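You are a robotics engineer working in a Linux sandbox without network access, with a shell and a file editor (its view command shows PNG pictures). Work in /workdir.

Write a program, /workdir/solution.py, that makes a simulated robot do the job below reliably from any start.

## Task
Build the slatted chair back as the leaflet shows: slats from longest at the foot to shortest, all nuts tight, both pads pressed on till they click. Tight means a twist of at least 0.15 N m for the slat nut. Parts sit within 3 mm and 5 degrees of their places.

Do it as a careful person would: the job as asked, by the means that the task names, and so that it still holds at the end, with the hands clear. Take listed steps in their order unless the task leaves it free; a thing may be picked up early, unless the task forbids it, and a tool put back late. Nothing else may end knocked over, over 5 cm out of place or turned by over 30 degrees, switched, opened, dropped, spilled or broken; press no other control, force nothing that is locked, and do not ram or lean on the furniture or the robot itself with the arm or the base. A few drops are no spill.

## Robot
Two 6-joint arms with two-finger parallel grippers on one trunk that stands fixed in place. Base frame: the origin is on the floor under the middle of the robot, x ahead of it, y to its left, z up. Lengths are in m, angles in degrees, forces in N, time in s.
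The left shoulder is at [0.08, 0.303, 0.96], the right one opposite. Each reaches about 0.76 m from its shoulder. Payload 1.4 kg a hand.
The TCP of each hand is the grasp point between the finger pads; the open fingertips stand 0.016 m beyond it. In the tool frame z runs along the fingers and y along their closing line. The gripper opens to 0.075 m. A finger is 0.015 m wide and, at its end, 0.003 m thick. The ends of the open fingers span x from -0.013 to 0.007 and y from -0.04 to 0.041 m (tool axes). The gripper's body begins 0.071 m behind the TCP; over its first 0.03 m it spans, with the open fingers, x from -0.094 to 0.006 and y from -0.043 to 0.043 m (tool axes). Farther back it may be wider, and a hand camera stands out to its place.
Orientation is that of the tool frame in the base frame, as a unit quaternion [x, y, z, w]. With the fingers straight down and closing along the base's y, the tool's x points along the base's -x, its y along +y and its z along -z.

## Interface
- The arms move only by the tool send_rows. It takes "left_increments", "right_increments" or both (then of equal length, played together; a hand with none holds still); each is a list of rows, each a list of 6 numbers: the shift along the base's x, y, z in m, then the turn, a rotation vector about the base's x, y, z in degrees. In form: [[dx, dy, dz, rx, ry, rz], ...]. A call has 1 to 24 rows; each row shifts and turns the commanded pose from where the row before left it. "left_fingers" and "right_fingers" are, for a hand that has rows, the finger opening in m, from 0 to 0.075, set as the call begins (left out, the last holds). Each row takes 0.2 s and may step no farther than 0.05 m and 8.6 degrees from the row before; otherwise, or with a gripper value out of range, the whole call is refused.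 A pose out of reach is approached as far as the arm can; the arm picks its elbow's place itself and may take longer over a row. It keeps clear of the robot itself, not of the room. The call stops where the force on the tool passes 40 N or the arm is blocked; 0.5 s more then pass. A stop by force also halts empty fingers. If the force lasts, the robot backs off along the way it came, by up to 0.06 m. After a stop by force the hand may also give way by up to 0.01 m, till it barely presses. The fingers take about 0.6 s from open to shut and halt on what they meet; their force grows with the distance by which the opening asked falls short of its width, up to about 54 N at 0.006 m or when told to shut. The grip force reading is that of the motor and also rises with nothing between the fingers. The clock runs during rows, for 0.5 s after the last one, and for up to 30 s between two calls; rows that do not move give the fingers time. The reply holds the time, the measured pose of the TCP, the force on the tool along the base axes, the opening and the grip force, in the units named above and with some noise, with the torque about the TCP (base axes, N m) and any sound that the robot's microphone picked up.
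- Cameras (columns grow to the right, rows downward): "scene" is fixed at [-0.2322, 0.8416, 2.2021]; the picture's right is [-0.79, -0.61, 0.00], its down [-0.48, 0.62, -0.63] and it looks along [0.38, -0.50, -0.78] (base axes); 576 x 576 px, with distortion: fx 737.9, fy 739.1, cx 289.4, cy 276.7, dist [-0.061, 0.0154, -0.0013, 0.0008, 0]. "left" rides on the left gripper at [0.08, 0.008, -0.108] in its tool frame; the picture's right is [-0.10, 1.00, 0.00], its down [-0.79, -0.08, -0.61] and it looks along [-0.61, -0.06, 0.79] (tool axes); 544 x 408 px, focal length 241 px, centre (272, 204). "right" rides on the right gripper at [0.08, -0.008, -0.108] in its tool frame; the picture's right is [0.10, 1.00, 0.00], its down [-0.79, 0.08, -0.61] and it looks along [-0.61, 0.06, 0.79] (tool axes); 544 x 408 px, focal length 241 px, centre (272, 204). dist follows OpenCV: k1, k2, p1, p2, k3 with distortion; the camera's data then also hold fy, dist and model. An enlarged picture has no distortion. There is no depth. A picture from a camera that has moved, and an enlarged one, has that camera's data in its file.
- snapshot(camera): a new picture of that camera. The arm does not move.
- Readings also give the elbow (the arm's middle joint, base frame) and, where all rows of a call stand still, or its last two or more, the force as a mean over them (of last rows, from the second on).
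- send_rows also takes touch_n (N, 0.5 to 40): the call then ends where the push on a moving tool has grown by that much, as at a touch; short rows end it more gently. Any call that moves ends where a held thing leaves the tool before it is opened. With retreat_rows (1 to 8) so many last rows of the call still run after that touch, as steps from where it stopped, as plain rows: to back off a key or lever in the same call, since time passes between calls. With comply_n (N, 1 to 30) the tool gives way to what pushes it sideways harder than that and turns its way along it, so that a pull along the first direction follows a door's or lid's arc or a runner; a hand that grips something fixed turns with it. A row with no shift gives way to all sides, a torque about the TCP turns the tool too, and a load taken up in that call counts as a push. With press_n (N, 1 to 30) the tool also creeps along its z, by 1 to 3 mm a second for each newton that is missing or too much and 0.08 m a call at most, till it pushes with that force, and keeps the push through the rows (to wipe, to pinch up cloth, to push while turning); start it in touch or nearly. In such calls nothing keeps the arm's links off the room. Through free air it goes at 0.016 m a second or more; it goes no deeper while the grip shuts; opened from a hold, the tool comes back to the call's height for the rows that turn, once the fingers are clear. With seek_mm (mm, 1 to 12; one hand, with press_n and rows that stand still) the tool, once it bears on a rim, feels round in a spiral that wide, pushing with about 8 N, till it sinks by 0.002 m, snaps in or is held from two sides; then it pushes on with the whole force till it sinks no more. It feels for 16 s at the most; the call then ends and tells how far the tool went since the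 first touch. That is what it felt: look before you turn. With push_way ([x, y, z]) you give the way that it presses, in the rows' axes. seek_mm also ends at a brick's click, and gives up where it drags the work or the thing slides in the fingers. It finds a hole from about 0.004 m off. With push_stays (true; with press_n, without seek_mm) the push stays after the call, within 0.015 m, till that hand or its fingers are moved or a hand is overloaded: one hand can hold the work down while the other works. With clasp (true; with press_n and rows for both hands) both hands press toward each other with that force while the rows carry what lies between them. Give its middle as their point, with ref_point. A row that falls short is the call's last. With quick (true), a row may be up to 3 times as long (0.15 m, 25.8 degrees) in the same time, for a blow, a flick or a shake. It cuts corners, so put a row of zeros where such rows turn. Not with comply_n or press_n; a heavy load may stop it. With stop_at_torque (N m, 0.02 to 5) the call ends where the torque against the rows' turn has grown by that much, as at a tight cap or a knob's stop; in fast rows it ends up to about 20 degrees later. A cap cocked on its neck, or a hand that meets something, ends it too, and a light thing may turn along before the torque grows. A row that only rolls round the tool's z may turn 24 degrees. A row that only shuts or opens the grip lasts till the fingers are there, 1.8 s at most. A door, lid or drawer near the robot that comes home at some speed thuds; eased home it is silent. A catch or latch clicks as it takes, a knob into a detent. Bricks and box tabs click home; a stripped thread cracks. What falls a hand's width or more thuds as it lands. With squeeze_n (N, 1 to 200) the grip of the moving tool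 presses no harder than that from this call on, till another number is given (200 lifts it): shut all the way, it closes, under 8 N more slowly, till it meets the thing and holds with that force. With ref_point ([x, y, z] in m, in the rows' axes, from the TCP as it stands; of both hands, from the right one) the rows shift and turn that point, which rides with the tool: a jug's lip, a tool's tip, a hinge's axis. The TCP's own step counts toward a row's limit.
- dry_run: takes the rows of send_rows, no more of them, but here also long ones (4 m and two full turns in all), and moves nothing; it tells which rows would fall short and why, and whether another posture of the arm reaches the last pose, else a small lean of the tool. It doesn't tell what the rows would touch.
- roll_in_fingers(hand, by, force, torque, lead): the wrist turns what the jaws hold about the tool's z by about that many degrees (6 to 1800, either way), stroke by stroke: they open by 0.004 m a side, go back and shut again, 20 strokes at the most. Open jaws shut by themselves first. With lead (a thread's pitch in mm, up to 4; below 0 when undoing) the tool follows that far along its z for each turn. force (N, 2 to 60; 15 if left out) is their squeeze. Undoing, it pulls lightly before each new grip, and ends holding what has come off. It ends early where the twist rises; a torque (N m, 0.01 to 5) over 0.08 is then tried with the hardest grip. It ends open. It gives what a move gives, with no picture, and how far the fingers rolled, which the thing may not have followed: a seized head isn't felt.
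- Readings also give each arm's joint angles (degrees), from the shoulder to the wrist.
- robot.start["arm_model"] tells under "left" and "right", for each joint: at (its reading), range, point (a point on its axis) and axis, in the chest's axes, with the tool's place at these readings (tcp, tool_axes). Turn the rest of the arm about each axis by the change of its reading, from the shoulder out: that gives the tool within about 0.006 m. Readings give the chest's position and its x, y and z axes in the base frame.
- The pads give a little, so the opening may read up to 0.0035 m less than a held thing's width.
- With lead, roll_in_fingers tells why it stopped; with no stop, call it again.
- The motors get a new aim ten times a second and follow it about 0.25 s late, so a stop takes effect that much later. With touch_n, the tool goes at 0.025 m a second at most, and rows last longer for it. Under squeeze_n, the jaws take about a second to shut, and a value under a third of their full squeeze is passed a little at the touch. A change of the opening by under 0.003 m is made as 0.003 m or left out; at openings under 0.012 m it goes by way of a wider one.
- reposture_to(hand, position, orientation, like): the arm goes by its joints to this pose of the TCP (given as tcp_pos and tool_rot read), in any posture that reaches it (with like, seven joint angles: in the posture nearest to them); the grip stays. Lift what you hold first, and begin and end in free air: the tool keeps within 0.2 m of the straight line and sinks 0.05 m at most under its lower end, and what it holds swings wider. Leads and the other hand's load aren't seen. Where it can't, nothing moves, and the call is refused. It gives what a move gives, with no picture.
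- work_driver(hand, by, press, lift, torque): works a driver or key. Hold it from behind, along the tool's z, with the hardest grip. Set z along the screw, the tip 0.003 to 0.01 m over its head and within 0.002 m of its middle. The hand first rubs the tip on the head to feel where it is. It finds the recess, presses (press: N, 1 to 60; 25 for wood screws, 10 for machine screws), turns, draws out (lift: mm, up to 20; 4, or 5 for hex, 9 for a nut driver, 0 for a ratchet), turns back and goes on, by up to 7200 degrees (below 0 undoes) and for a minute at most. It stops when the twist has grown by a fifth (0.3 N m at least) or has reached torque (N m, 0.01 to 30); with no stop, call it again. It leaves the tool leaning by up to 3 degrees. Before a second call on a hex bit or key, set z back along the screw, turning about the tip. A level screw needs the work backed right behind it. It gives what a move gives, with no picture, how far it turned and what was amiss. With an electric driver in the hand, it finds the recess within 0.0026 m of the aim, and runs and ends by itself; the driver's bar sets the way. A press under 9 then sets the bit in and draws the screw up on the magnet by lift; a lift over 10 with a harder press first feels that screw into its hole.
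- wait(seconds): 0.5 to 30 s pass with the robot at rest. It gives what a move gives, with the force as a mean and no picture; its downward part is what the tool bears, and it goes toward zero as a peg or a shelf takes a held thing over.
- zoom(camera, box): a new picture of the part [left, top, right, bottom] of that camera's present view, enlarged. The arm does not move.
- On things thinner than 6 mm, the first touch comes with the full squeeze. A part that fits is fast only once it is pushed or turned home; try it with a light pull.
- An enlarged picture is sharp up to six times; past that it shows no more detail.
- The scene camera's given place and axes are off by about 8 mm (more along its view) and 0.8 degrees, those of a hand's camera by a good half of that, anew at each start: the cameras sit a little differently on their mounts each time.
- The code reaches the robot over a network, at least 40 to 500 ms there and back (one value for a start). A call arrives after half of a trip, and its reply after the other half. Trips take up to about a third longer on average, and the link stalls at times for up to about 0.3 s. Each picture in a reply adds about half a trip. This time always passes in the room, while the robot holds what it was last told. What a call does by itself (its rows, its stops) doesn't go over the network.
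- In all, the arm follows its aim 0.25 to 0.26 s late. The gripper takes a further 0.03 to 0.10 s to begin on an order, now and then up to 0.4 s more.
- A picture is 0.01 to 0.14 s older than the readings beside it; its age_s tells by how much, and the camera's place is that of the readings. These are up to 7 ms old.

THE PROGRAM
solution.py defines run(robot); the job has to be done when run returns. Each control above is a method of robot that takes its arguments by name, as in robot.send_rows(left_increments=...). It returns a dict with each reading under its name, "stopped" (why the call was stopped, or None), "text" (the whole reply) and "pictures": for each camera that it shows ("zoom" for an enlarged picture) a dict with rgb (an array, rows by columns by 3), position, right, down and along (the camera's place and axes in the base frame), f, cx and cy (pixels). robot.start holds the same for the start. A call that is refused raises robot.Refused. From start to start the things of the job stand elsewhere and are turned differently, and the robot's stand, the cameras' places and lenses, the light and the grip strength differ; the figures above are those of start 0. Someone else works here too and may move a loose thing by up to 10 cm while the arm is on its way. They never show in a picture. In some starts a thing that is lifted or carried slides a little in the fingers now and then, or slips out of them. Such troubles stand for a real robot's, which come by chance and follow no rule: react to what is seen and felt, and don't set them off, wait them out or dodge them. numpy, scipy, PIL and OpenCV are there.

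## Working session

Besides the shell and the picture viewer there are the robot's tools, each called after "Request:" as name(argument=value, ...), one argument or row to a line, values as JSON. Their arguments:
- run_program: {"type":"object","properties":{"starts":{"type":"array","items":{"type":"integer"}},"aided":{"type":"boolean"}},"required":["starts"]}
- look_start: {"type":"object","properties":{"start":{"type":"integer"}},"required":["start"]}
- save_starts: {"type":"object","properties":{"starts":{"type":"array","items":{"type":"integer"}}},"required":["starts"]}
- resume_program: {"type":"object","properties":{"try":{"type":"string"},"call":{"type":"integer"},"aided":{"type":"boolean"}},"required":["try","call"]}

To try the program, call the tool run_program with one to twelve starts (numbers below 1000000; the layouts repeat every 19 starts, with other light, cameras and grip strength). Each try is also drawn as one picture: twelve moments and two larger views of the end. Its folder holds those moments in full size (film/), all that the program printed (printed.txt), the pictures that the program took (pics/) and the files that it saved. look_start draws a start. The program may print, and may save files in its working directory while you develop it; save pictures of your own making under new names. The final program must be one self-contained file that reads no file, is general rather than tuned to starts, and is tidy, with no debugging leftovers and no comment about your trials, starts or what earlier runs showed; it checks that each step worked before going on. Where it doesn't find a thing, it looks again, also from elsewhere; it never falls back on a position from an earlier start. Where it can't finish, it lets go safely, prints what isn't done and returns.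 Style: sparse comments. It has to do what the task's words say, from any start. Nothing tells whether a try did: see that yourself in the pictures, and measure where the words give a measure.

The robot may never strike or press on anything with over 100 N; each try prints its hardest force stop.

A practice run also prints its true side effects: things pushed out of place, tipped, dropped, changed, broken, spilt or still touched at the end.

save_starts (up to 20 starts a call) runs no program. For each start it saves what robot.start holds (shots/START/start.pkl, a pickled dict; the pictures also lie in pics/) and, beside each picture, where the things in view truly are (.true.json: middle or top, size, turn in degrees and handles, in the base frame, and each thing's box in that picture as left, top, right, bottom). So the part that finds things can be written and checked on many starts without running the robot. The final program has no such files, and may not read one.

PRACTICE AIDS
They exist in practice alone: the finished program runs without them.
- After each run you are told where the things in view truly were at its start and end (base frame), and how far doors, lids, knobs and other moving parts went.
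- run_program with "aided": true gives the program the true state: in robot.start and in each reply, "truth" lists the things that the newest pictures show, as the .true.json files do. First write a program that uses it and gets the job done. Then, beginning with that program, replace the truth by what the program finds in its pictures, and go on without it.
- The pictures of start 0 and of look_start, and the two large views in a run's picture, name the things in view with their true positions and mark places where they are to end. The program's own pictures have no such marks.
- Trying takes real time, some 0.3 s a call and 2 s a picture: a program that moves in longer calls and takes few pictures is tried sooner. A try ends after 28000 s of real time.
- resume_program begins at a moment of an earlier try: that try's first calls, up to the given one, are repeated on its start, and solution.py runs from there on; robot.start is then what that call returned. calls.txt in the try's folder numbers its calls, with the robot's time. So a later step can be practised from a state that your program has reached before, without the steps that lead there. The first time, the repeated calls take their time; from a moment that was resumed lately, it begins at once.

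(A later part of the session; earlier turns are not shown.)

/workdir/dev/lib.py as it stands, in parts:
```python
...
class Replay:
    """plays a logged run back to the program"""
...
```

```bash
cd /workdir; cat src/e_parts.py
```

```text
@dataclass(eq=False)
class Kind:
    """A sort of part; lengths in mm.

    centre is the height at which it is gripped; middle and rest are the usual heights of its outline and its bottom
    above the table. It looks the same when turned by period, and may come to lie at one of its slopes.
    The fingers close along one of its yaws, at one of offsets along it, with their ends one of tips above its bottom;
    a slat that stands on its edge is taken by its faces.
    """
    name: str
    shape: Shape
    colour: str
    size: tuple
    centre: float
    middle: float
    rest: float
    period: int
    slopes: tuple = ()
    squeeze: float = 200
    yaws: tuple = (0, 180)
    leans: tuple = (0,)
    tips: tuple = (2.5,)
    offsets: tuple = (0,)

    @property
    def long(self):
        return self.size[0] > 100

    @property
    def shades(self):
        return ('black', 'black in shadow') if self.colour == 'black' else (self.colour,)

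    def width(self, grip):
        return (*self.size, 2 * self.centre)[np.argmax(np.abs(grip[1, :3]))]

    def tumbled(self, T):
        """The poses about T in which it may lie when it is not flat."""
        ways, spins = ((0, 180), (0,)) if self.long else (range(0, 360, 30), (0, self.period / 2))
        return [T @ shift(z=self.centre) @ turn(z=way) @ turn(x=angle) @ turn(z=spin) @ shift(z=-self.centre)
                for angle in self.slopes for way in ways for spin in spins]

    def grips(self, T, table):
        """The ways to take it at T: a cost, the tool pose, and its pose in the tool frame once the fingers are shut."""
        centred, floor = T @ shift(z=self.centre), self.shape.lowest(T)
        closings = [(T @ turn(z=yaw))[:3, 1] for yaw in self.yaws] + [T[:3, 2], -T[:3, 2]] * self.long
        for across, lean, tips, offset in itertools.product(closings, self.leans, self.tips, self.offsets):
            rise = np.arcsin(np.clip(across[2], -1, 1)) / DEG
            lean, way = np.clip(rise + lean, -18, 18), np.arctan2(-across[0], across[1]) / DEG
            if abs(lean - rise) > 25 or (tips < 0 and floor < table + 15 * MM):
                continue
            squared = nudge(centred, np.r_[0, 0, 0, turn(z=way)[:3, 0] * (lean - rise) * DEG]) @ shift(z=-self.centre)
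            squared[2, 3] += max(0, floor - self.shape.lowest(squared))
            for tilt in TILTS:
                R = down(way, tilt, lean)
                dip = 6 * np.sin(abs(tilt) * DEG) + (self.width(inv(R) @ T) / 2 + 7) * np.sin(abs(lean) * DEG)
                depth = min(self.centre - tips, ((centred[2, 3] - floor) / MM - tips - dip) / -R[2, 2])
                tool = pose(p=(centred @ shift(offset))[:3, 3]) @ R @ shift(z=depth - 16)
                grip = inv(tool) @ squared
                cost = (tilt ** 2 + (180 - slope(grip)) ** 2) / 600 + abs(lean - rise) / 6 + abs(lean) / 12
                yield cost + (tips - self.tips[0]) / 4 + abs(offset) / 6, tool, grip


TILTS = (0, 8, -8, 15, -16, 21, 27)
SPINE = Kind('spine', spine_shape(), 'grey', (363, 56), 8, 14, 0, 360, leans=(0, -5, 5), tips=(4,))
BUFFER = Kind('buffer', buffer_shape(), 'black', (36, 32), 6, 11, 3, 180, (25, 50, 90), 20, (0, 90, 180, 270))
NUT = Kind('nut', nut_shape(), 'grey', (25, 25), 9, 24, 13, 45, (25, 51, 90), 30, range(0, 360, 45), (0, -5, 5), (3.5,))
PAD = Kind('pad', pad_shape(), 'black', (74, 52), 15, 27, 9, 180, (20, 40), 30, leans=range(-15, 16, 3), tips=(3,))
SLATS = [Kind(f'{name} slat', slat_shape(length, keys), 'teal', (length, 40), 3.3, 32, 21, 180, (20, 40, 90),
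              tips=(-4, .7, 2.5), offsets=(0, -42, 42))
         for name, length, keys in (('extra long', 320, (-KEY_AT, KEY_AT)), ('long', 284, ()), ('medium', 248, ()),
                                    ('short', 212, ()))]


@dataclass(eq=False)
class Step:
    """One part and its seat on the spine, or on the part of the step base.

    The part meets its post travel mm above the seat and, until it is fastened, stands proud mm above it.
    rests are places on the spine where it can wait for a new grip; under is the step whose part it fastens.
    """
    name: str
    kind: Kind
    seat: np.ndarray
    travel: float
    rests: list
    proud: int = 0
    base: 'Step' = None
    under: 'Step' = None


def leaflet():
    slat, nut, pad = BAR_TOP + BUFFER_HEIGHT, SLAT_TOP + 1, KEY_FOOT + 1

    def on_slats(places, out, rise, yaw):
        incline = (bow(out + 20) - bow(out - 20)) / 40 / DEG
        return [shift(x, 0, SLAT_TOP) @ turn(z=90 * way) @ shift(out, 0, rise) @ turn(y=-incline) @ turn(z=yaw)
                for x in places for way in (-1, 1)]
    on_bar = [shift(x + 40, 0, BAR_TOP) @ turn(z=yaw) for x in POSTS[:3] for yaw in (0, 90)]
    on_foot = [shift(-161, 0, FOOT_TOP) @ turn(z=90)]
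    across_slats = on_slats(POSTS[1:3] + 40, 43, 1, 90)
    beside_studs = on_slats(POSTS[1:], 36, .2, 0)
    buffers = [Step(f'buffer {k + 1}', BUFFER, shift(x, 0, BAR_TOP), POST_TOP - BAR_TOP, on_bar)
               for k, x in enumerate(POSTS)]
    slats = [Step(kind.name, kind, shift(x, 0, slat) @ turn(z=90), POST_TOP - slat, on_foot)
             for kind, x in zip(SLATS, POSTS)]
    nuts = [Step(f'nut {k + 1}', NUT, shift(x, 0, nut), STUD_TOP - nut, beside_studs, 6, under=slats[k])
            for k, x in enumerate(POSTS)]
    pads = [Step(f'pad {k + 1}', PAD, shift(x, 0, pad), KEY_TOP - pad, across_slats, 2, slats[0])
            for k, x in enumerate((KEY_AT, -KEY_AT))]
    return buffers + slats + nuts + pads


def recognise(views, kind, T, reach, others, fresh=False):
    """The best fit of a part within about reach mm of T, or None; fresh if T comes from its colour alone.

    others are the spine and what is on it.
    """
    def sunk(T):
        return max(0, others[0][1][2, 3] - kind.shape.lowest(T)) / MM

    def plausible(found):
        if found.count < 60 or found.score < (.58 if kind.long else .68) or sunk(found.T) > (6 if kind.long else 12):
            return False
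        trusted = not fresh and not kind.long and found.score > .72 and slope(found.T) < 20
        return trusted or colours_agree(views, kind, found.T, others, 0 if fresh else .7)

    def best_of(guesses, height, roll, pitch):
        prior = spread(level(T), np.array([reach, reach, height]), np.array([roll, pitch, 10]))
        fits = [fit(views, kind.shape, guess, prior, others, (5, 3, 1.5, 1)) for guess in guesses]
        return best_fit(filter(plausible, fits))

    def slid(poses):
        return slide(views[0 if kind.long else -1], kind.shape, poses, reach, others)
    up, unsure = shift(z=kind.centre), fresh or slope(T) > 20
    upright = level(T @ up) @ inv(up) if slope(T) > 20 else T
    yaws = range(0, kind.period, 15) if kind is NUT or (unsure and not kind.long) else (-2, 0, 2) if unsure else (0,)
    guesses = [upright] + slid([upright @ turn(z=yaw) for yaw in yaws])[:3]
    doubt = 8 if unsure else 4
    best = best_of(guesses, doubt, *((.5, doubt / 2 if unsure else 1) if kind.long else (doubt, doubt)))
    if best is NO_FIT and not kind.long:
        best = best_of(guesses, 3, .4, .4)
    if unsure and best.score < (.66 if kind.long else .8):
        guesses = [along_sight(views[0], U, sunk(U) * kind.long) for U in kind.tumbled(upright)]
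        tumbled = best_of([T] + slid(guesses), 8, 10, 10)
        if tumbled.score > best.score + .02 + slope(tumbled.T) / 1500:
            best = tumbled
    if best is NO_FIT:
        return None
    if slope(best.T) > (45 if kind is PAD else 20):
        return best
    flat = best_of([along_sight(views[0], level(best.T @ up), ((T - best.T) @ up)[2, 3] / MM) @ inv(up)], 3, .4, .4)
    return flat if flat.score > best.score - (.025 if kind in (BUFFER, NUT) else .05) else best


def find_spine(view, table):
    """The spine, wholly in sight anywhere in a wide picture, however wrong the camera's pose still is."""
    (inside, _), (outside, _) = SPINE.shape.probes

    def share(colour, points, poses):
        return np.prod(view.probe(colour, np.array([move(T, points) for T in poses])), 0).mean(1)
    guesses = [pose(p=(patch - view.T)[:3, 3] * far) @ patch @ shift(along, across) @ turn(z=yaw + end)
               for patch in patches(view, SPINE, table, 3) for far in np.arange(-.25, .16, .05)
               for along in range(-75, 76, 15) for across in (-10, 0, 10) for yaw in (-4, 0, 4) for end in (0, 180)]
    if not guesses:
        return None
    scores = share('grey', inside, guesses) + share('table', outside, guesses)
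    fits = [fit([view], SPINE.shape, guess, spread(np.eye(3), 20, 5), (), (10, 6, 4, 2, 1))
            for guess in slide(view, SPINE.shape, [guesses[k] for k in np.argsort(-scores)[:20]], 15)[:6]]
    fits = [f for f in fits if f.score > .55 and share('grey', inside, [f.T]) > .7
            and share('table', outside, [f.T]) > .55]
    return max(fits, key=lambda f: f.score, default=None)


class Calibration:
    """Finds the true kinematics of both arms, and the spine, from views of the spine."""

    def __init__(self, arms, spine):
        self.arms, self.spine, self.sights, self.misfits = arms, level(spine), [], []
        self.covariance = np.diag(np.r_[Arm.SPREAD, Arm.SPREAD, [.03] * 3, .1] ** 2)

    def add(self, arm, view, found):
        """Take in one view, unless it is at odds with all that is known so far."""
        sight = arm, view.q, view.play, inv(view.T) @ found.T
        noise = np.linalg.inv(found.information + np.eye(6)) + spread(np.eye(3), .5, .12)
        e, J = self.jacobian(*sight)
        if e @ np.linalg.solve(J @ self.covariance @ J.T + noise, e) < 15 ** 2:
            self.sights.append((*sight, np.linalg.cholesky(np.linalg.inv(noise)).T))
            for _ in range(3):
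                self.solve()

    def jacobian(self, arm, q, play, seen):
        """How the spine's place as seen, less its true place, changes with each unknown."""
        here, J, first = arm.camera(q, play) @ seen, np.zeros((6, 52)), 24 * self.arms.index(arm)
        for k, d in enumerate(np.eye(24) * 1e-5):
            J[:, first + k] = gap(arm.camera(q, play, arm.errors + d) @ seen, here) / 1e-5
        J[[0, 1, 2, 5], range(48, 52)] = -1
        return gap(here, self.spine), J

    def solve(self):
        prior = np.r_[Arm.SPREAD, Arm.SPREAD, [1] * 4] ** -2.
        pull = prior * np.r_[np.ravel([Arm.USUAL - arm.errors for arm in self.arms]), np.zeros(4)]
        terms = [(weight @ e, weight @ J) for *sight, weight in self.sights for e, J in [self.jacobian(*sight)]]
        self.misfits = np.zeros(len(terms))
        for scale in (64, 64, 32, 16, 8, 6, 4, 4):
            trust = 1 / (1 + (self.misfits / scale) ** 4)
            self.covariance = np.linalg.inv(np.diag(prior) + sum(t * J.T @ J for t, (_, J) in zip(trust, terms)))
            step = self.covariance @ (pull - sum(t * J.T @ e for t, (e, J) in zip(trust, terms)))
            self.misfits = np.array([norm(e + J @ step) for e, J in terms])
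        for k, arm in enumerate(self.arms):
            arm.errors = arm.errors + step[24 * k:24 * k + 24]
        self.spine = nudge(self.spine, np.r_[step[48:51], 0, 0, step[51]])

    def count(self, arm):
        """How many of this arm's views agree."""
        return sum(sight[0] is arm and misfit < 8 for sight, misfit in zip(self.sights, self.misfits))

    def doubt(self, arm, q):
        """Covariance of where the spine will be seen from the joint angles q."""
        _, J = self.jacobian(arm, q, arm.play, inv(arm.camera(q, arm.play)) @ self.spine)
        return J @ self.covariance @ J.T


def fit_fingers(arm, views):
    """Find the fingers in pictures that were all taken at the present opening."""
    eye = arm.mount @ nudge(np.eye(4), np.r_[0, 0, 0, arm.errors[Arm.MOUNT][3:]])
    for view in views:
        view.T = eye
        view.cover(eye, arm.width, None)
    shape, prior = fingers_shape(arm.width), spread(np.eye(3), 6, .3)
    guesses = slide(views[0], shape, [shift(*d * np.array([.6, 0, -.8])) for d in (-10, -5, 0, 5, 10)], 14)[:2]
    found = best_fit(fit(views, shape, guess, prior, (), (4, 2, 1)) for guess in guesses)
    if found.score < .5:
        raise Trouble(f'the {arm.name} camera does not show its fingers')
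    arm.eye, arm.eye_doubt = inv(found.T) @ eye, 1
```

```bash
cd /workdir/dev; cat > t102.py <<'E'
from lib import *
import pickle
r=Replay('49_102',10**9)
for i in list(range(33,58)):
    name,args,rep=r.L[i][:3]
    if isinstance(rep,dict) and 'left_tcp_pos' in rep:
        print(i,name,rep['left_tcp_pos'],rep['left_joint angles'],rep['left_ft_force'],rep['stopped'])
        t=rep['text']
        for l in t.split('\n'):
            if 'reach' in l or 'measured' in l: print('     ',l[:420])
        if name=='reposture_to': print('     ',args)
    else: print(i,name,str(rep)[:200] if not isinstance(rep,dict) else '')
E
python3 t102.py 2>&1 | cut -c1-460 | head -70; cat lib.py | head -70 | cut -c1-200
```

```text
33 send_rows [0.232, 0.0809, 0.8803] [55.9, -6.9, 0.0, 135.4, 28.7, 105.4, 35.4] [0.1, -0.6, 1.1] None
34 snapshot 
35 zoom 
36 send_rows [0.2376, 0.2351, 0.8808] [25.1, -22.5, 0.0, 145.0, 41.0, 102.4, 26.4] [1.3, -0.7, 0.2] None
      left hand out of reach, approached as far as the arm can: row 6 (row 6: the arm would meet the robot's body; short by 0.016 m and 2.0 degrees)
37 send_rows [0.2368, 0.2347, 0.8805] [25.0, -22.5, 0.0, 145.0, 41.1, 101.9, 26.2] [0.9, -1.5, -0.5] None
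38 reposture_to [0.237, 0.2349, 0.8804] [24.9, -22.4, 0.0, 145.0, 41.1, 102.0, 26.2] [-0.7, 0.0, -0.2] None
      {'hand': 'left', 'position': [0.2379764211385322, 0.23424075122518107, 0.8812958646694646], 'like': [24.96414327531566, -22.369051045746797, 0.0, 144.81610482073162, 41.03170360952258, 101.98790473214702, 26.221040864975347], 'orientation': [-0.02583747822953727, 0.9839969982757543, 0.03147657265936893, 0.17346918307487078]}
39 send_rows [0.2371, 0.2349, 0.8805] [24.9, -22.4, 0.0, 145.0, 41.1, 102.0, 26.2] [-0.4, -0.5, 0.4] None
40 send_rows [0.2377, 0.2371, 0.8812] [24.0, -22.8, 0.0, 145.1, 41.1, 101.7, 25.8] [0.9, -0.3, 0.4] None
      left hand out of reach, approached as far as the arm can: row 2 (row 2: the arm would meet the robot's body; short by 0.021 m and 3.0 degrees)
41 send_rows [0.2374, 0.2372, 0.8813] [24.1, -22.9, 0.0, 145.1, 41.1, 101.7, 25.8] [1.9, -1.6, -0.3] None
42 reposture_to [0.2376, 0.2373, 0.8811] [24.0, -22.8, 0.0, 145.1, 41.1, 101.7, 25.8] [-0.2, 0.6, -0.2] None
      {'hand': 'left', 'position': [0.23860051666161874, 0.23670502145546551, 0.8820677577156231], 'like': [24.053828755329285, -22.812364634663307, 0.0, 144.9150216127306, 41.06232024779706, 101.71779379740084, 25.800027510316443], 'orientation': [-0.029976330948050994, 0.9837245085649764, 0.030198230592257333, 0.17457255712335065]}
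43 send_rows [0.2377, 0.2374, 0.8812] [24.0, -22.8, 0.0, 145.1, 41.1, 101.7, 25.8] [-0.6, 0.3, -0.8] None
44 send_rows [0.2421, 0.2558, 0.8832] [18.2, -23.0, 0.0, 144.7, 41.7, 101.0, 22.9] [0.0, -0.9, -1.2] None
      left hand out of reach, approached as far as the arm can: row 2 (row 2: the arm would meet the robot's body; short by 0.004 m and 1.0 degrees)
45 send_rows [0.242, 0.256, 0.8838] [18.0, -23.2, 0.0, 144.6, 41.8, 100.6, 22.3] [-0.1, -0.6, -1.4] None
46 send_rows [0.2422, 0.256, 0.884] [17.9, -23.2, 0.0, 144.6, 41.8, 100.6, 22.2] [-0.7, -0.5, -0.9] None
47 send_rows [0.2424, 0.256, 0.8842] [17.9, -23.2, 0.0, 144.6, 41.8, 100.6, 22.2] [-0.3, -0.5, -1.2] None
48 send_rows [0.2425, 0.256, 0.8843] [17.9, -23.2, 0.0, 144.6, 41.8, 100.6, 22.2] [-0.3, -0.6, -1.0] None
49 send_rows [0.2427, 0.2558, 0.8845] [17.9, -23.2, 0.0, 144.5, 41.8, 100.6, 22.2] [-0.3, -0.3, -1.2] None
50 send_rows [0.2428, 0.2558, 0.8847] [17.9, -23.2, 0.0, 144.5, 41.8, 100.6, 22.2] [-0.2, -0.3, -1.0] None
51 send_rows [0.2429, 0.2558, 0.8848] [17.9, -23.2, 0.0, 144.5, 41.8, 100.6, 22.2] [-0.2, -1.0, -0.4] None
52 send_rows [0.243, 0.2557, 0.8849] [17.9, -23.2, 0.0, 144.4, 41.8, 100.6, 22.2] [0.4, -1.1, -0.3] None
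53 reposture_to [0.2431, 0.2558, 0.8848] [17.9, -23.2, 0.0, 144.5, 41.8, 100.6, 22.2] [-1.4, 0.7, -0.3] None
      {'hand': 'left', 'position': [0.24424932057933546, 0.2554032930697465, 0.8856778315280673], 'like': [17.907755714273573, -23.09892634749547, 0.0, 144.2220902282905, 41.764315955382095, 100.60345252651385, 22.223141336573686], 'orientation': [-0.05085031464482158, 0.9834294709421653, 0.03499382623809734, 0.1704586557149667]}
54 send_rows [0.243, 0.2607, 0.8831] [16.3, -22.5, 0.0, 144.5, 41.8, 100.2, 21.3] [-1.8, 0.5, -1.1] None
      left hand out of reach, approached as far as the arm can: row 2 (row 2: the arm would meet the robot's body; short by 0.029 m and 4.0 degrees)
55 send_rows [0.2429, 0.2606, 0.8832] [16.3, -22.5, 0.0, 144.4, 41.8, 100.2, 21.3] [-1.9, -0.2, -1.2] None
56 send_rows [0.2431, 0.2606, 0.8833] [16.2, -22.5, 0.0, 144.4, 41.8, 100.2, 21.2] [-0.8, 0.4, -0.6] None
Traceback (most recent call last):
  File "/workdir/dev/t102.py", line 5, in <module>
    name,args,rep=r.L[i][:3]
                  ~~~^^^
IndexError: list index out of range
"""offline helpers on the current src"""
import sys,glob,pickle,os,time
sys.path.insert(0,'/workdir/dev')
for _f in sorted(glob.glob('/workdir/src/*.py')): exec(compile(open(_f).read(),_f,'exec'))
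np.set_printoptions(precision=2,suppress=True,linewidth=190)
UN=np.repeat([MM,DEG],3)
def rundir(n):
    if isinstance(n,str) and '_' in n:
        a,b=n.split('_'); return f'/workdir/runs/{int(a):03d}_start{b}'
    return sorted(glob.glob(f'/workdir/runs/{int(n):03d}_*'))[0]
def load(n):
    f=open(rundir(n)+'/log.pkl','rb'); L=[]
    while True:
        try: L.append(pickle.load(f))
        except Exception: break
    return L
def withrgb(n,i,r):
    out={}
    for c,p in (r.get('pictures') or {}).items():
        out[c]=p if 'rgb' in p else {**p,'rgb':cv2.imread(f'{rundir(n)}/pics/{i:03d}_{c}.png')[...,::-1]}
    return {**r,'pictures':out}
def draw(view,items,others=(),scale=1,mask=True):
    im=view.rgb.copy()
    if mask: im[view.mask>0]=im[view.mask>0]*.6+[0,0,60]
    im=cv2.resize(im.astype(np.uint8),None,fx=scale,fy=scale,interpolation=cv2.INTER_CUBIC)
    for k,(sh,T) in enumerate(items):
        i,uv,n,_=view.edges(sh,T,others)
        for p in ((uv+.5)*scale-.5).round().astype(int): im[p[1],p[0]:p[0]+2]=[(255,0,0),(255,255,0),(0,255,0)][k%3]
    return im
def save(ims,cols=2,name='/workdir/tmp/a.png'):
    h=max(i.shape[0] for i in ims);w=max(i.shape[1] for i in ims)
    M=np.zeros((h*((len(ims)+cols-1)//cols),w*cols,3),np.uint8)
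    for k,i in enumerate(ims): M[k//cols*h:k//cols*h+i.shape[0],k%cols*w:k%cols*w+i.shape[1]]=i
    cv2.imwrite(name,M[...,::-1])
class End(BaseException): pass
class Replay:
    """plays a logged run back to the program"""
    class Refused(Exception): pass
    def __init__(s,n,upto=10**9):
        s.L=load(n); s.n=0; s.upto=upto; d=rundir(n)+'/pics/'
        files=sorted((f for f in os.listdir(d) if f.endswith('.png') and not f.startswith('000_')),key=lambda f:int(f.split('_')[0]))
        calls=[i for i,(name,k,r) in enumerate(s.L) if i and r.get('pictures')]
        s.files={i:d+f for i,f in zip(calls,files[len(files)-len(calls):])}
        s.start=s.last=s.L[0][2]
    def reply(s,i):
        r=s.L[i][2]
        if i in s.files: r={**r,'pictures':{c:{**p,'rgb':cv2.imread(s.files[i])[...,::-1]} for c,p in r['pictures'].items()}}
        return r
    def __getattr__(s,name):
        def call(**k):
            if s.n+1>=min(len(s.L),s.upto+1): raise End('log ends')
            if s.L[s.n+1][0]!=name: raise End(f'call {s.n+1}: logged {s.L[s.n+1][0]}, asked {name}')
            s.n+=1; s.last=s.reply(s.n); return s.last
        return call
def collect(run,names,upto=10**9):
    """replays a run with its own program; returns (call, method, job state, args) snapshots taken after the named Job methods"""
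    import copy
    r=Replay(run,upto); G={}; src=open(rundir(run)+'/solution.py').read(); cwd=os.getcwd(); os.chdir('/workdir/tmp'); open('trace.txt','w'); out=[]
    exec(compile(src,'program.py','exec'),G)
    def hook(name):
        fn=getattr(G['Job'],name)
        def w(j,*a,**k):
            o=fn(j,*a,**k); arm=a[0] if a and hasattr(a[0],'tool') else None
            out.append(dict(n=r.n,name=name,args=a,spine=j.spine,table=j.table,tool=arm and arm.tool(),grip=arm and arm.grip,held=arm and arm.held and arm.held.name,fitted={s.name:T for s,T in j.fitte
            return o
        setattr(G['Job'],name,w)
    for n in names: hook(n)
    try: G['run'](r)
    except End: pass
    os.chdir(cwd)
```

```bash
cd /workdir; sed -n 438,690p runs/049_start103/trace.txt | cut -c1-190 | head -120
```

```text
 908 1555.4 recognise nut 0.82 n 316 [ 513.31 -359.39  767.7 ] yaw 45.5 slope 0.2 moved [-1.12 -1.81  1.6   0.02  0.03 46.36]
 908 1555.4 plan [ 513.31 -359.39  767.7 ] yaw 45.5 slope 0.2 cost 0.2 ('right', 'tool yaw 1 tilt 0 lean 0')
 910 1561.4 pushed: miss [ 1.07  0.46  1.62 -0.03 -0.4  -0.08] force [-0.28  0.18  0.75]
 911 1563.3 grasp right miss [-1.07  0.62 -2.87  0.05  0.25 -0.  ] width 25.1
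 912 1563.3    ! ['stopped in row 7 (right hand): the held thing left the tool; the commanded pose is now the measured one']
 912 1566.0 TROUBLE in go : the nut slipped out of the right hand
 912 1566.0 recover
 916 1571.0 ===== nut 3
 916 1571.0 ===== medium slat
 919 1575.6 spine change [ 1.81 -2.42 -0.69 -0.21 -0.02 -0.05] score 0.77 n 272
 919 1575.6 recognise medium slat 0.83 n 214 [336.38 -63.52 779.06] yaw -0.3 slope 0.4 moved [ 0.48  0.47  1.11  0.07 -0.62  0.17]
 919 1575.6 sits True [ 0.83  0.49  0.67  0.07 -0.62  0.17]
 921 1581.4 look right [ 505.66 -357.59] from [ 346.14 -348.24 1014.44] yaw -0.4 slope 19.6
 922 1581.4 recognise nut 0.80 n 318 [ 514.12 -293.72  765.79] yaw 46.3 slope 0.2 moved [-3.88 -1.72  3.36  0.01 -0.22 46.31]
 922 1581.4 plan [ 514.12 -293.72  765.79] yaw 46.3 slope 0.2 cost 0.2 ('right', 'tool yaw 1 tilt 8 lean 0')
 925 1586.8 recognise nut 0.81 n 314 [ 512.69 -294.68  766.86] yaw 90.9 slope 0.2 moved [-1.43 -0.96  1.07 -0.26 -0.01 44.58]
 925 1586.8 plan [ 512.69 -294.68  766.86] yaw 90.9 slope 0.2 cost 0.2 ('right', 'tool yaw 1 tilt 8 lean -0')
 927 1592.9 pushed: miss [ 1.34 -1.18  3.8   0.01 -0.4  -0.25] force [-0.02 -0.32  0.86]
 927 1592.9 land from [ 1.34 -1.18  3.8   0.01 -0.4  -0.25]
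 928 1594.8 landed    [ 1.29 -1.17  3.72  0.01 -0.37 -0.24] pulses 0 [-1.68  0.39  0.71]
 931 1599.7 grasp right miss [ 0.52 -1.22  1.44 -0.01 -0.11 -0.22] width 24.799999999999997
 934 1602.2 grip change [ 0.16  0.16 -0.24  0.26  0.66  0.65] score 0.80
 934 1602.2 insert right
 937 1607.2 grip change [ 0.29 -0.22 -0.32  0.72  0.19  0.29] score 0.83
 937 1607.2 spine change [-0.24  0.85  0.1   0.22 -0.03 -0.14] score 0.76 n 309
 937 1607.2 sight: part at [ 0.65 -0.61 39.26 -1.2  -1.45]
 940 1614.9 pushed: miss [ 0.38  0.63  1.37 -0.24 -0.27  0.13] force [-0.05  0.13  0.85]
 942 1614.9 grip change [-0.3   0.17  0.35 -0.2  -0.25 -0.08] score 0.82
 942 1614.9 spine change [-0.76  0.02  0.05  0.62  0.21  0.39] score 0.74 n 217
 942 1614.9 sight: part at [ 0.75  1.27  5.79 -0.76  0.47]
 942 1614.9 land from [ 0.75  1.27  6.59 -0.55 -0.52 -0.15]
 946 1622.7 landed    [-0.64  0.58  0.13 -1.17 -0.21 -0.03] pulses 3 [-0.74 -0.55  1.15]
 949 1628.0 pushed: miss [-1.24  1.41  1.93 -0.32 -0.34  0.05] force [-0.48  0.79  3.37]
 951 1628.0 grip change [ 0.11 -0.12 -0.06  0.61  0.73  0.28] score 0.83
 951 1628.0 spine change [-0.61  0.59 -1.2  -0.69 -0.04 -0.22] score 0.79 n 142
 951 1628.0 sight: part at [-0.2   0.1  -6.7  -1.07 -0.99]
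 956 1638.1 spine change [-1.21  0.91  1.25 -0.   -0.65  0.27] score 0.81 n 208
 956 1638.1 recognise nut 0.80 n 302 [333.85 -61.87 792.49] yaw -44.7 slope 0.3 moved [ 0.71 -0.2   0.91  0.27  0.35 45.49]
 956 1638.1 sits True [ 0.85 -0.18  6.72  0.27  0.35 45.49]
 959 1647.6 spine change [ 0.97 -2.01 -0.74  0.35  0.12 -0.49] score 0.81 n 185
 961 1652.8 pushed: miss [ 0.17  0.21  0.73  0.18 -0.18  0.27] force [-0.28  0.07  0.64]
 984 1679.2 twist right by 222/224 w 23.5 from [0.6 0.9 0.4] T 5 10 7 6 3 2 4 6 4 6 8 5 4 4 6 5 3 5 5 4 2 6 [-0.  0.  7.] []
 986 1684.5 spine change [-0.74  1.36  0.78 -0.33 -0.02  0.39] score 0.77 n 179
 987 1687.2 pushed: miss [ 1.48 -1.91 -0.24  0.05 -0.01 -0.17] force [ 0.11 -0.29  1.26]
 987 1687.2 land from [ 1.48 -1.91 -0.24  0.05 -0.01 -0.17]
 989 1690.2 landed    [ 0.16 -0.21  0.04  0.66  0.43 -0.07] pulses 1 [ 1.08  0.56 -0.92]
1003 1706.8 twist right by 222/224 w 24.6 from [0.4 0.1 0.5] T 6 2 6 1 7 2 4 3 -1 6 7 3 1 [-0.  0.  7.] []
1005 1712.0 spine change [ 0.84 -0.78 -0.46  0.11 -0.01 -0.26] score 0.80 n 162
1006 1714.9 pushed: miss [-0.93 -0.89  0.36 -0.    0.09  0.11] force [-0.38  0.06  1.  ]
1020 1731.0 twist right by 222/224 w 24.6 from [-0.2  0.4  0.1] T 1 2 3 5 2 4 4 6 6 5 3 5 4 [0. 1. 6.] []
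1022 1736.3 spine change [-0.18 -0.36 -0.08  0.08 -0.02  0.03] score 0.79 n 185
1023 1739.0 pushed: miss [-0.05 -0.18  0.89 -0.11  0.16 -0.18] force [ 0.04 -0.23  1.04]
1037 1755.2 twist right by 222/224 w 23.5 from [ 0.1  0.2 -1.3] T 3 2 6 4 1 1 4 4 2 5 3 1 2 [-0.  0.  7.] []
1039 1760.2 spine change [ 0.87 -0.42  0.19 -0.03  0.02 -0.01] score 0.77 n 180
1040 1763.0 pushed: miss [-0.35  1.02  0.21  0.33 -0.12  0.13] force [0.03 0.18 1.05]
1054 1778.8 twist right by 223/224 w 24.8 from [-0.5  0.9 -0.3] T 3 3 7 3 2 3 5 5 2 8 3 8 3 [0. 1. 7.] []
1056 1784.2 spine change [-1.06  1.33  0.25 -0.23 -0.03  0.39] score 0.77 n 170
1057 1786.9 pushed: miss [ 0.65 -0.29  0.89  0.03 -0.04 -0.22] force [0.17 0.06 0.95]
1071 1803.2 twist right by 222/224 w 23.5 from [ 0.4 -0.1  0.7] T 3 4 4 -2 4 1 6 1 5 6 3 5 3 [ 0. -1.  8.] []
1073 1808.3 spine change [ 1.3  -1.26 -0.31  0.3  -0.02 -0.43] score 0.78 n 154
1074 1811.0 pushed: miss [-0.28  0.47  0.58  0.28 -0.04  0.25] force [0.22 0.1  0.66]
1088 1827.3 twist right by 222/224 w 23.8 from [-0.3  0.5  0.3] T 9 4 5 8 4 6 2 5 3 2 1 2 2 [-0. -0.  7.] []
1090 1832.6 spine change [-0.43 -0.12  0.09 -0.16  0.05  0.15] score 0.78 n 178
1091 1835.3 pushed: miss [-0.28  0.45 -0.45  0.35 -0.1   0.03] force [ 0.34 -0.23  1.02]
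1105 1851.6 twist right by 222/224 w 24.8 from [-0.3  0.8 -1. ] T 6 5 5 6 3 8 2 4 5 1 5 4 7 [ 0. -0.  6.] []
1107 1856.9 spine change [-1.01  1.38  0.01 -0.01  0.01  0.22] score 0.77 n 171
1108 1859.6 pushed: miss [ 0.28 -0.88 -0.25 -0.07  0.11 -0.08] force [0.09 0.08 0.75]
1122 1875.8 twist right by 223/224 w 23.5 from [ 0.7 -0.1 -0.3] T 4 5 5 3 3 4 9 6 4 3 2 4 5 [ 1. -0.  7.] []
1124 1881.1 spine change [ 0.27 -0.05  0.13  0.12  0.01 -0.1 ] score 0.79 n 184
1125 1883.8 pushed: miss [-0.26 -0.69  0.85  0.06  0.07 -0.06] force [0.3  0.07 1.  ]
1139 1900.2 twist right by 223/224 w 24.0 from [ 0.1 -0.3  0.5] T 3 5 3 2 5 5 5 6 0 5 6 2 4 [2. 0. 7.] []
1141 1905.5 spine change [-0.87 -0.11 -0.2  -0.07  0.02  0.14] score 0.79 n 180
1142 1908.2 pushed: miss [ 0.11 -1.67  0.74  0.34 -0.3  -0.21] force [ 0.05 -0.23  1.06]
1142 1908.2 land from [ 0.11 -1.67  0.74  0.34 -0.3  -0.21]
1144 1911.2 landed    [-0.41  0.21  0.3   0.98  0.02 -0.2 ] pulses 1 [-1.29 -0.97  0.25]
1157 1927.4 twist right by 85/88 w 23.2 from [-0.3  0.5  0.3] T 5 4 4 15 17 10 15 21 23 29 29 47 [-1. -0. -0.] []
1159 1931.1 spine change [ 1.19 -0.74 -0.    0.03  0.02 -0.37] score 0.79 n 176
1160 1933.9 pushed: miss [ 1.15 -0.33  1.    0.04 -0.01 -0.37] force [0.23 0.01 0.85]
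1160 1933.9 land from [ 1.15 -0.33  1.    0.04 -0.01 -0.37]
1162 1936.9 landed    [ 0.38  0.04  0.34  0.15  0.26 -0.25] pulses 1 [-0.71 -0.87  0.42]
1164 1939.7 twist right by 1/4 w 24.0 from [ 0.5  0.4 -0.5] T 50 [-1. -2.  0.] []
1170 1951.1 spine change [-0.02  1.08  0.68 -0.11  0.29  0.4 ] score 0.81 n 199
1170 1951.1 recognise nut 0.80 n 312 [334.85 -62.52 786.59] yaw -44.7 slope 0.3 moved [ 0.21 -0.1   0.73  0.35 -0.36 45.5 ]
1170 1951.1 sits True [ 0.48 -0.08  0.39  0.35 -0.36 45.5 ]
1170 1951.1 ===== nut 4
1170 1951.1 ===== short slat
1173 1955.6 spine change [ 0.97 -0.38 -0.61  0.03  0.18 -0.03] score 0.78 n 252
1173 1955.6 recognise short slat 0.82 n 237 [ 335.34 -142.43  779.24] yaw 0.0 slope 0.2 moved [-0.04  0.4   1.56 -0.11 -0.57  0.22]
1173 1955.6 sits True [ 0.72  0.45  0.58 -0.11 -0.57  0.22]
1175 1960.8 look right [ 445.15 -321.31] from [ 281.97 -318.91 1023.72] yaw 0.0 slope 20.9
1177 1964.0 look right [ 375.15 -261.31] from [ 265.69 -297.25 1018.  ] yaw -0.4 slope 12.3
1178 1964.0 recognise nut none at [ 220.   -274.    762.43] yaw 0.0 slope 0.0 best 0.73
1179 1964.0 recognise nut none at [ 222.   -296.    762.43] yaw 0.0 slope 0.0 best 0.64
1180 1964.0 recognise nut none at [ 222.   -316.    762.43] yaw 0.0 slope 0.0 best 0.64
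1182 1978.7 look right [ 222. -296.] from [ 232.59 -291.47  918.91] yaw -0.2 slope 0.8
1183 1978.7 recognise nut none at [ 458.   -350.    762.43] yaw 0.0 slope 0.0 best 0.69
1184 1978.7 recognise nut none at [ 329.72 -148.27  784.03] yaw 0.0 slope 0.0 best 0.75
1186 1991.2 look right [ 545.15 -261.31] from [ 383.42 -264.6  1020.93] yaw -0.2 slope 20.4
1187 1991.2 recognise nut none at [ 462.   -352.    762.43] yaw 0.0 slope 0.0 best 0.70
1189 2000.0 look right [ 375.15 -441.31] from [ 218.47 -415.32 1021.9 ] yaw 0.1 slope 20.5
1191 2004.2 look right [ 545.15 -441.31] from [ 383.71 -425.7  1016.83] yaw 0.2 slope 20.1
1192 2004.2 recognise nut none at [ 690.   -198.    762.43] yaw 0.0 slope 0.0 best 0.70
1193 2004.2 recognise nut none at [ 462.   -356.    762.43] yaw 0.0 slope 0.0 best 0.67
1195 2018.4 look right [375.15 -81.31] from [ 223.18 -108.55 1018.69] yaw 0.2 slope 19.7
1196 2018.4 recognise nut none at [586.   582.   762.43] yaw 0.0 slope 0.0 best 0.52
1197 2018.4 recognise nut none at [606.   580.   762.43] yaw 0.0 slope 0.0 best 0.58
1198 2018.4 recognise nut none at [634.   580.   762.43] yaw 0.0 slope 0.0 best 0.59
1199 2018.4 recognise nut none at [ 326.87 -142.2   784.03] yaw 0.0 slope 0.0 best 0.61
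1202 2043.7 look left [606. 580.] from [525.85 546.73 922.87] yaw -1.1 slope 22.3
1203 2043.7 recognise nut none at [564.   634.   762.43] yaw 0.0 slope 0.0 best 0.61
1204 2043.7 recognise nut none at [654.   242.   762.43] yaw 0.0 slope 0.0 best 0.54
1205 2043.7 recognise nut none at [584.   634.   762.43] yaw 0.0 slope 0.0 best 0.53
1206 2043.7 recognise nut none at [604.   636.   762.43] yaw 0.0 slope 0.0 best 0.46
1207 2043.7 recognise nut none at [694.   244.   762.43] yaw 0.0 slope 0.0 best 0.60
1208 2043.7 recognise nut none at [562.   654.   762.43] yaw 0.0 slope 0.0 best 0.57
1209 2043.7 recognise nut none at [674.   242.   762.43] yaw 0.0 slope 0.0 best 0.54
1210 2043.7 recognise nut none at [562.   696.   762.43] yaw 0.0 slope 0.0 best 0.54
1211 2043.7 recognise nut none at [562.   676.   762.43] yaw 0.0 slope 0.0 best 0.51
1212 2043.7 recognise nut none at [692.   204.   762.43] yaw 0.0 slope 0.0 best 0.48
1214 2096.8 look left [694. 244.] from [536.29 249.76 970.74] yaw -0.8 slope 20.4
```

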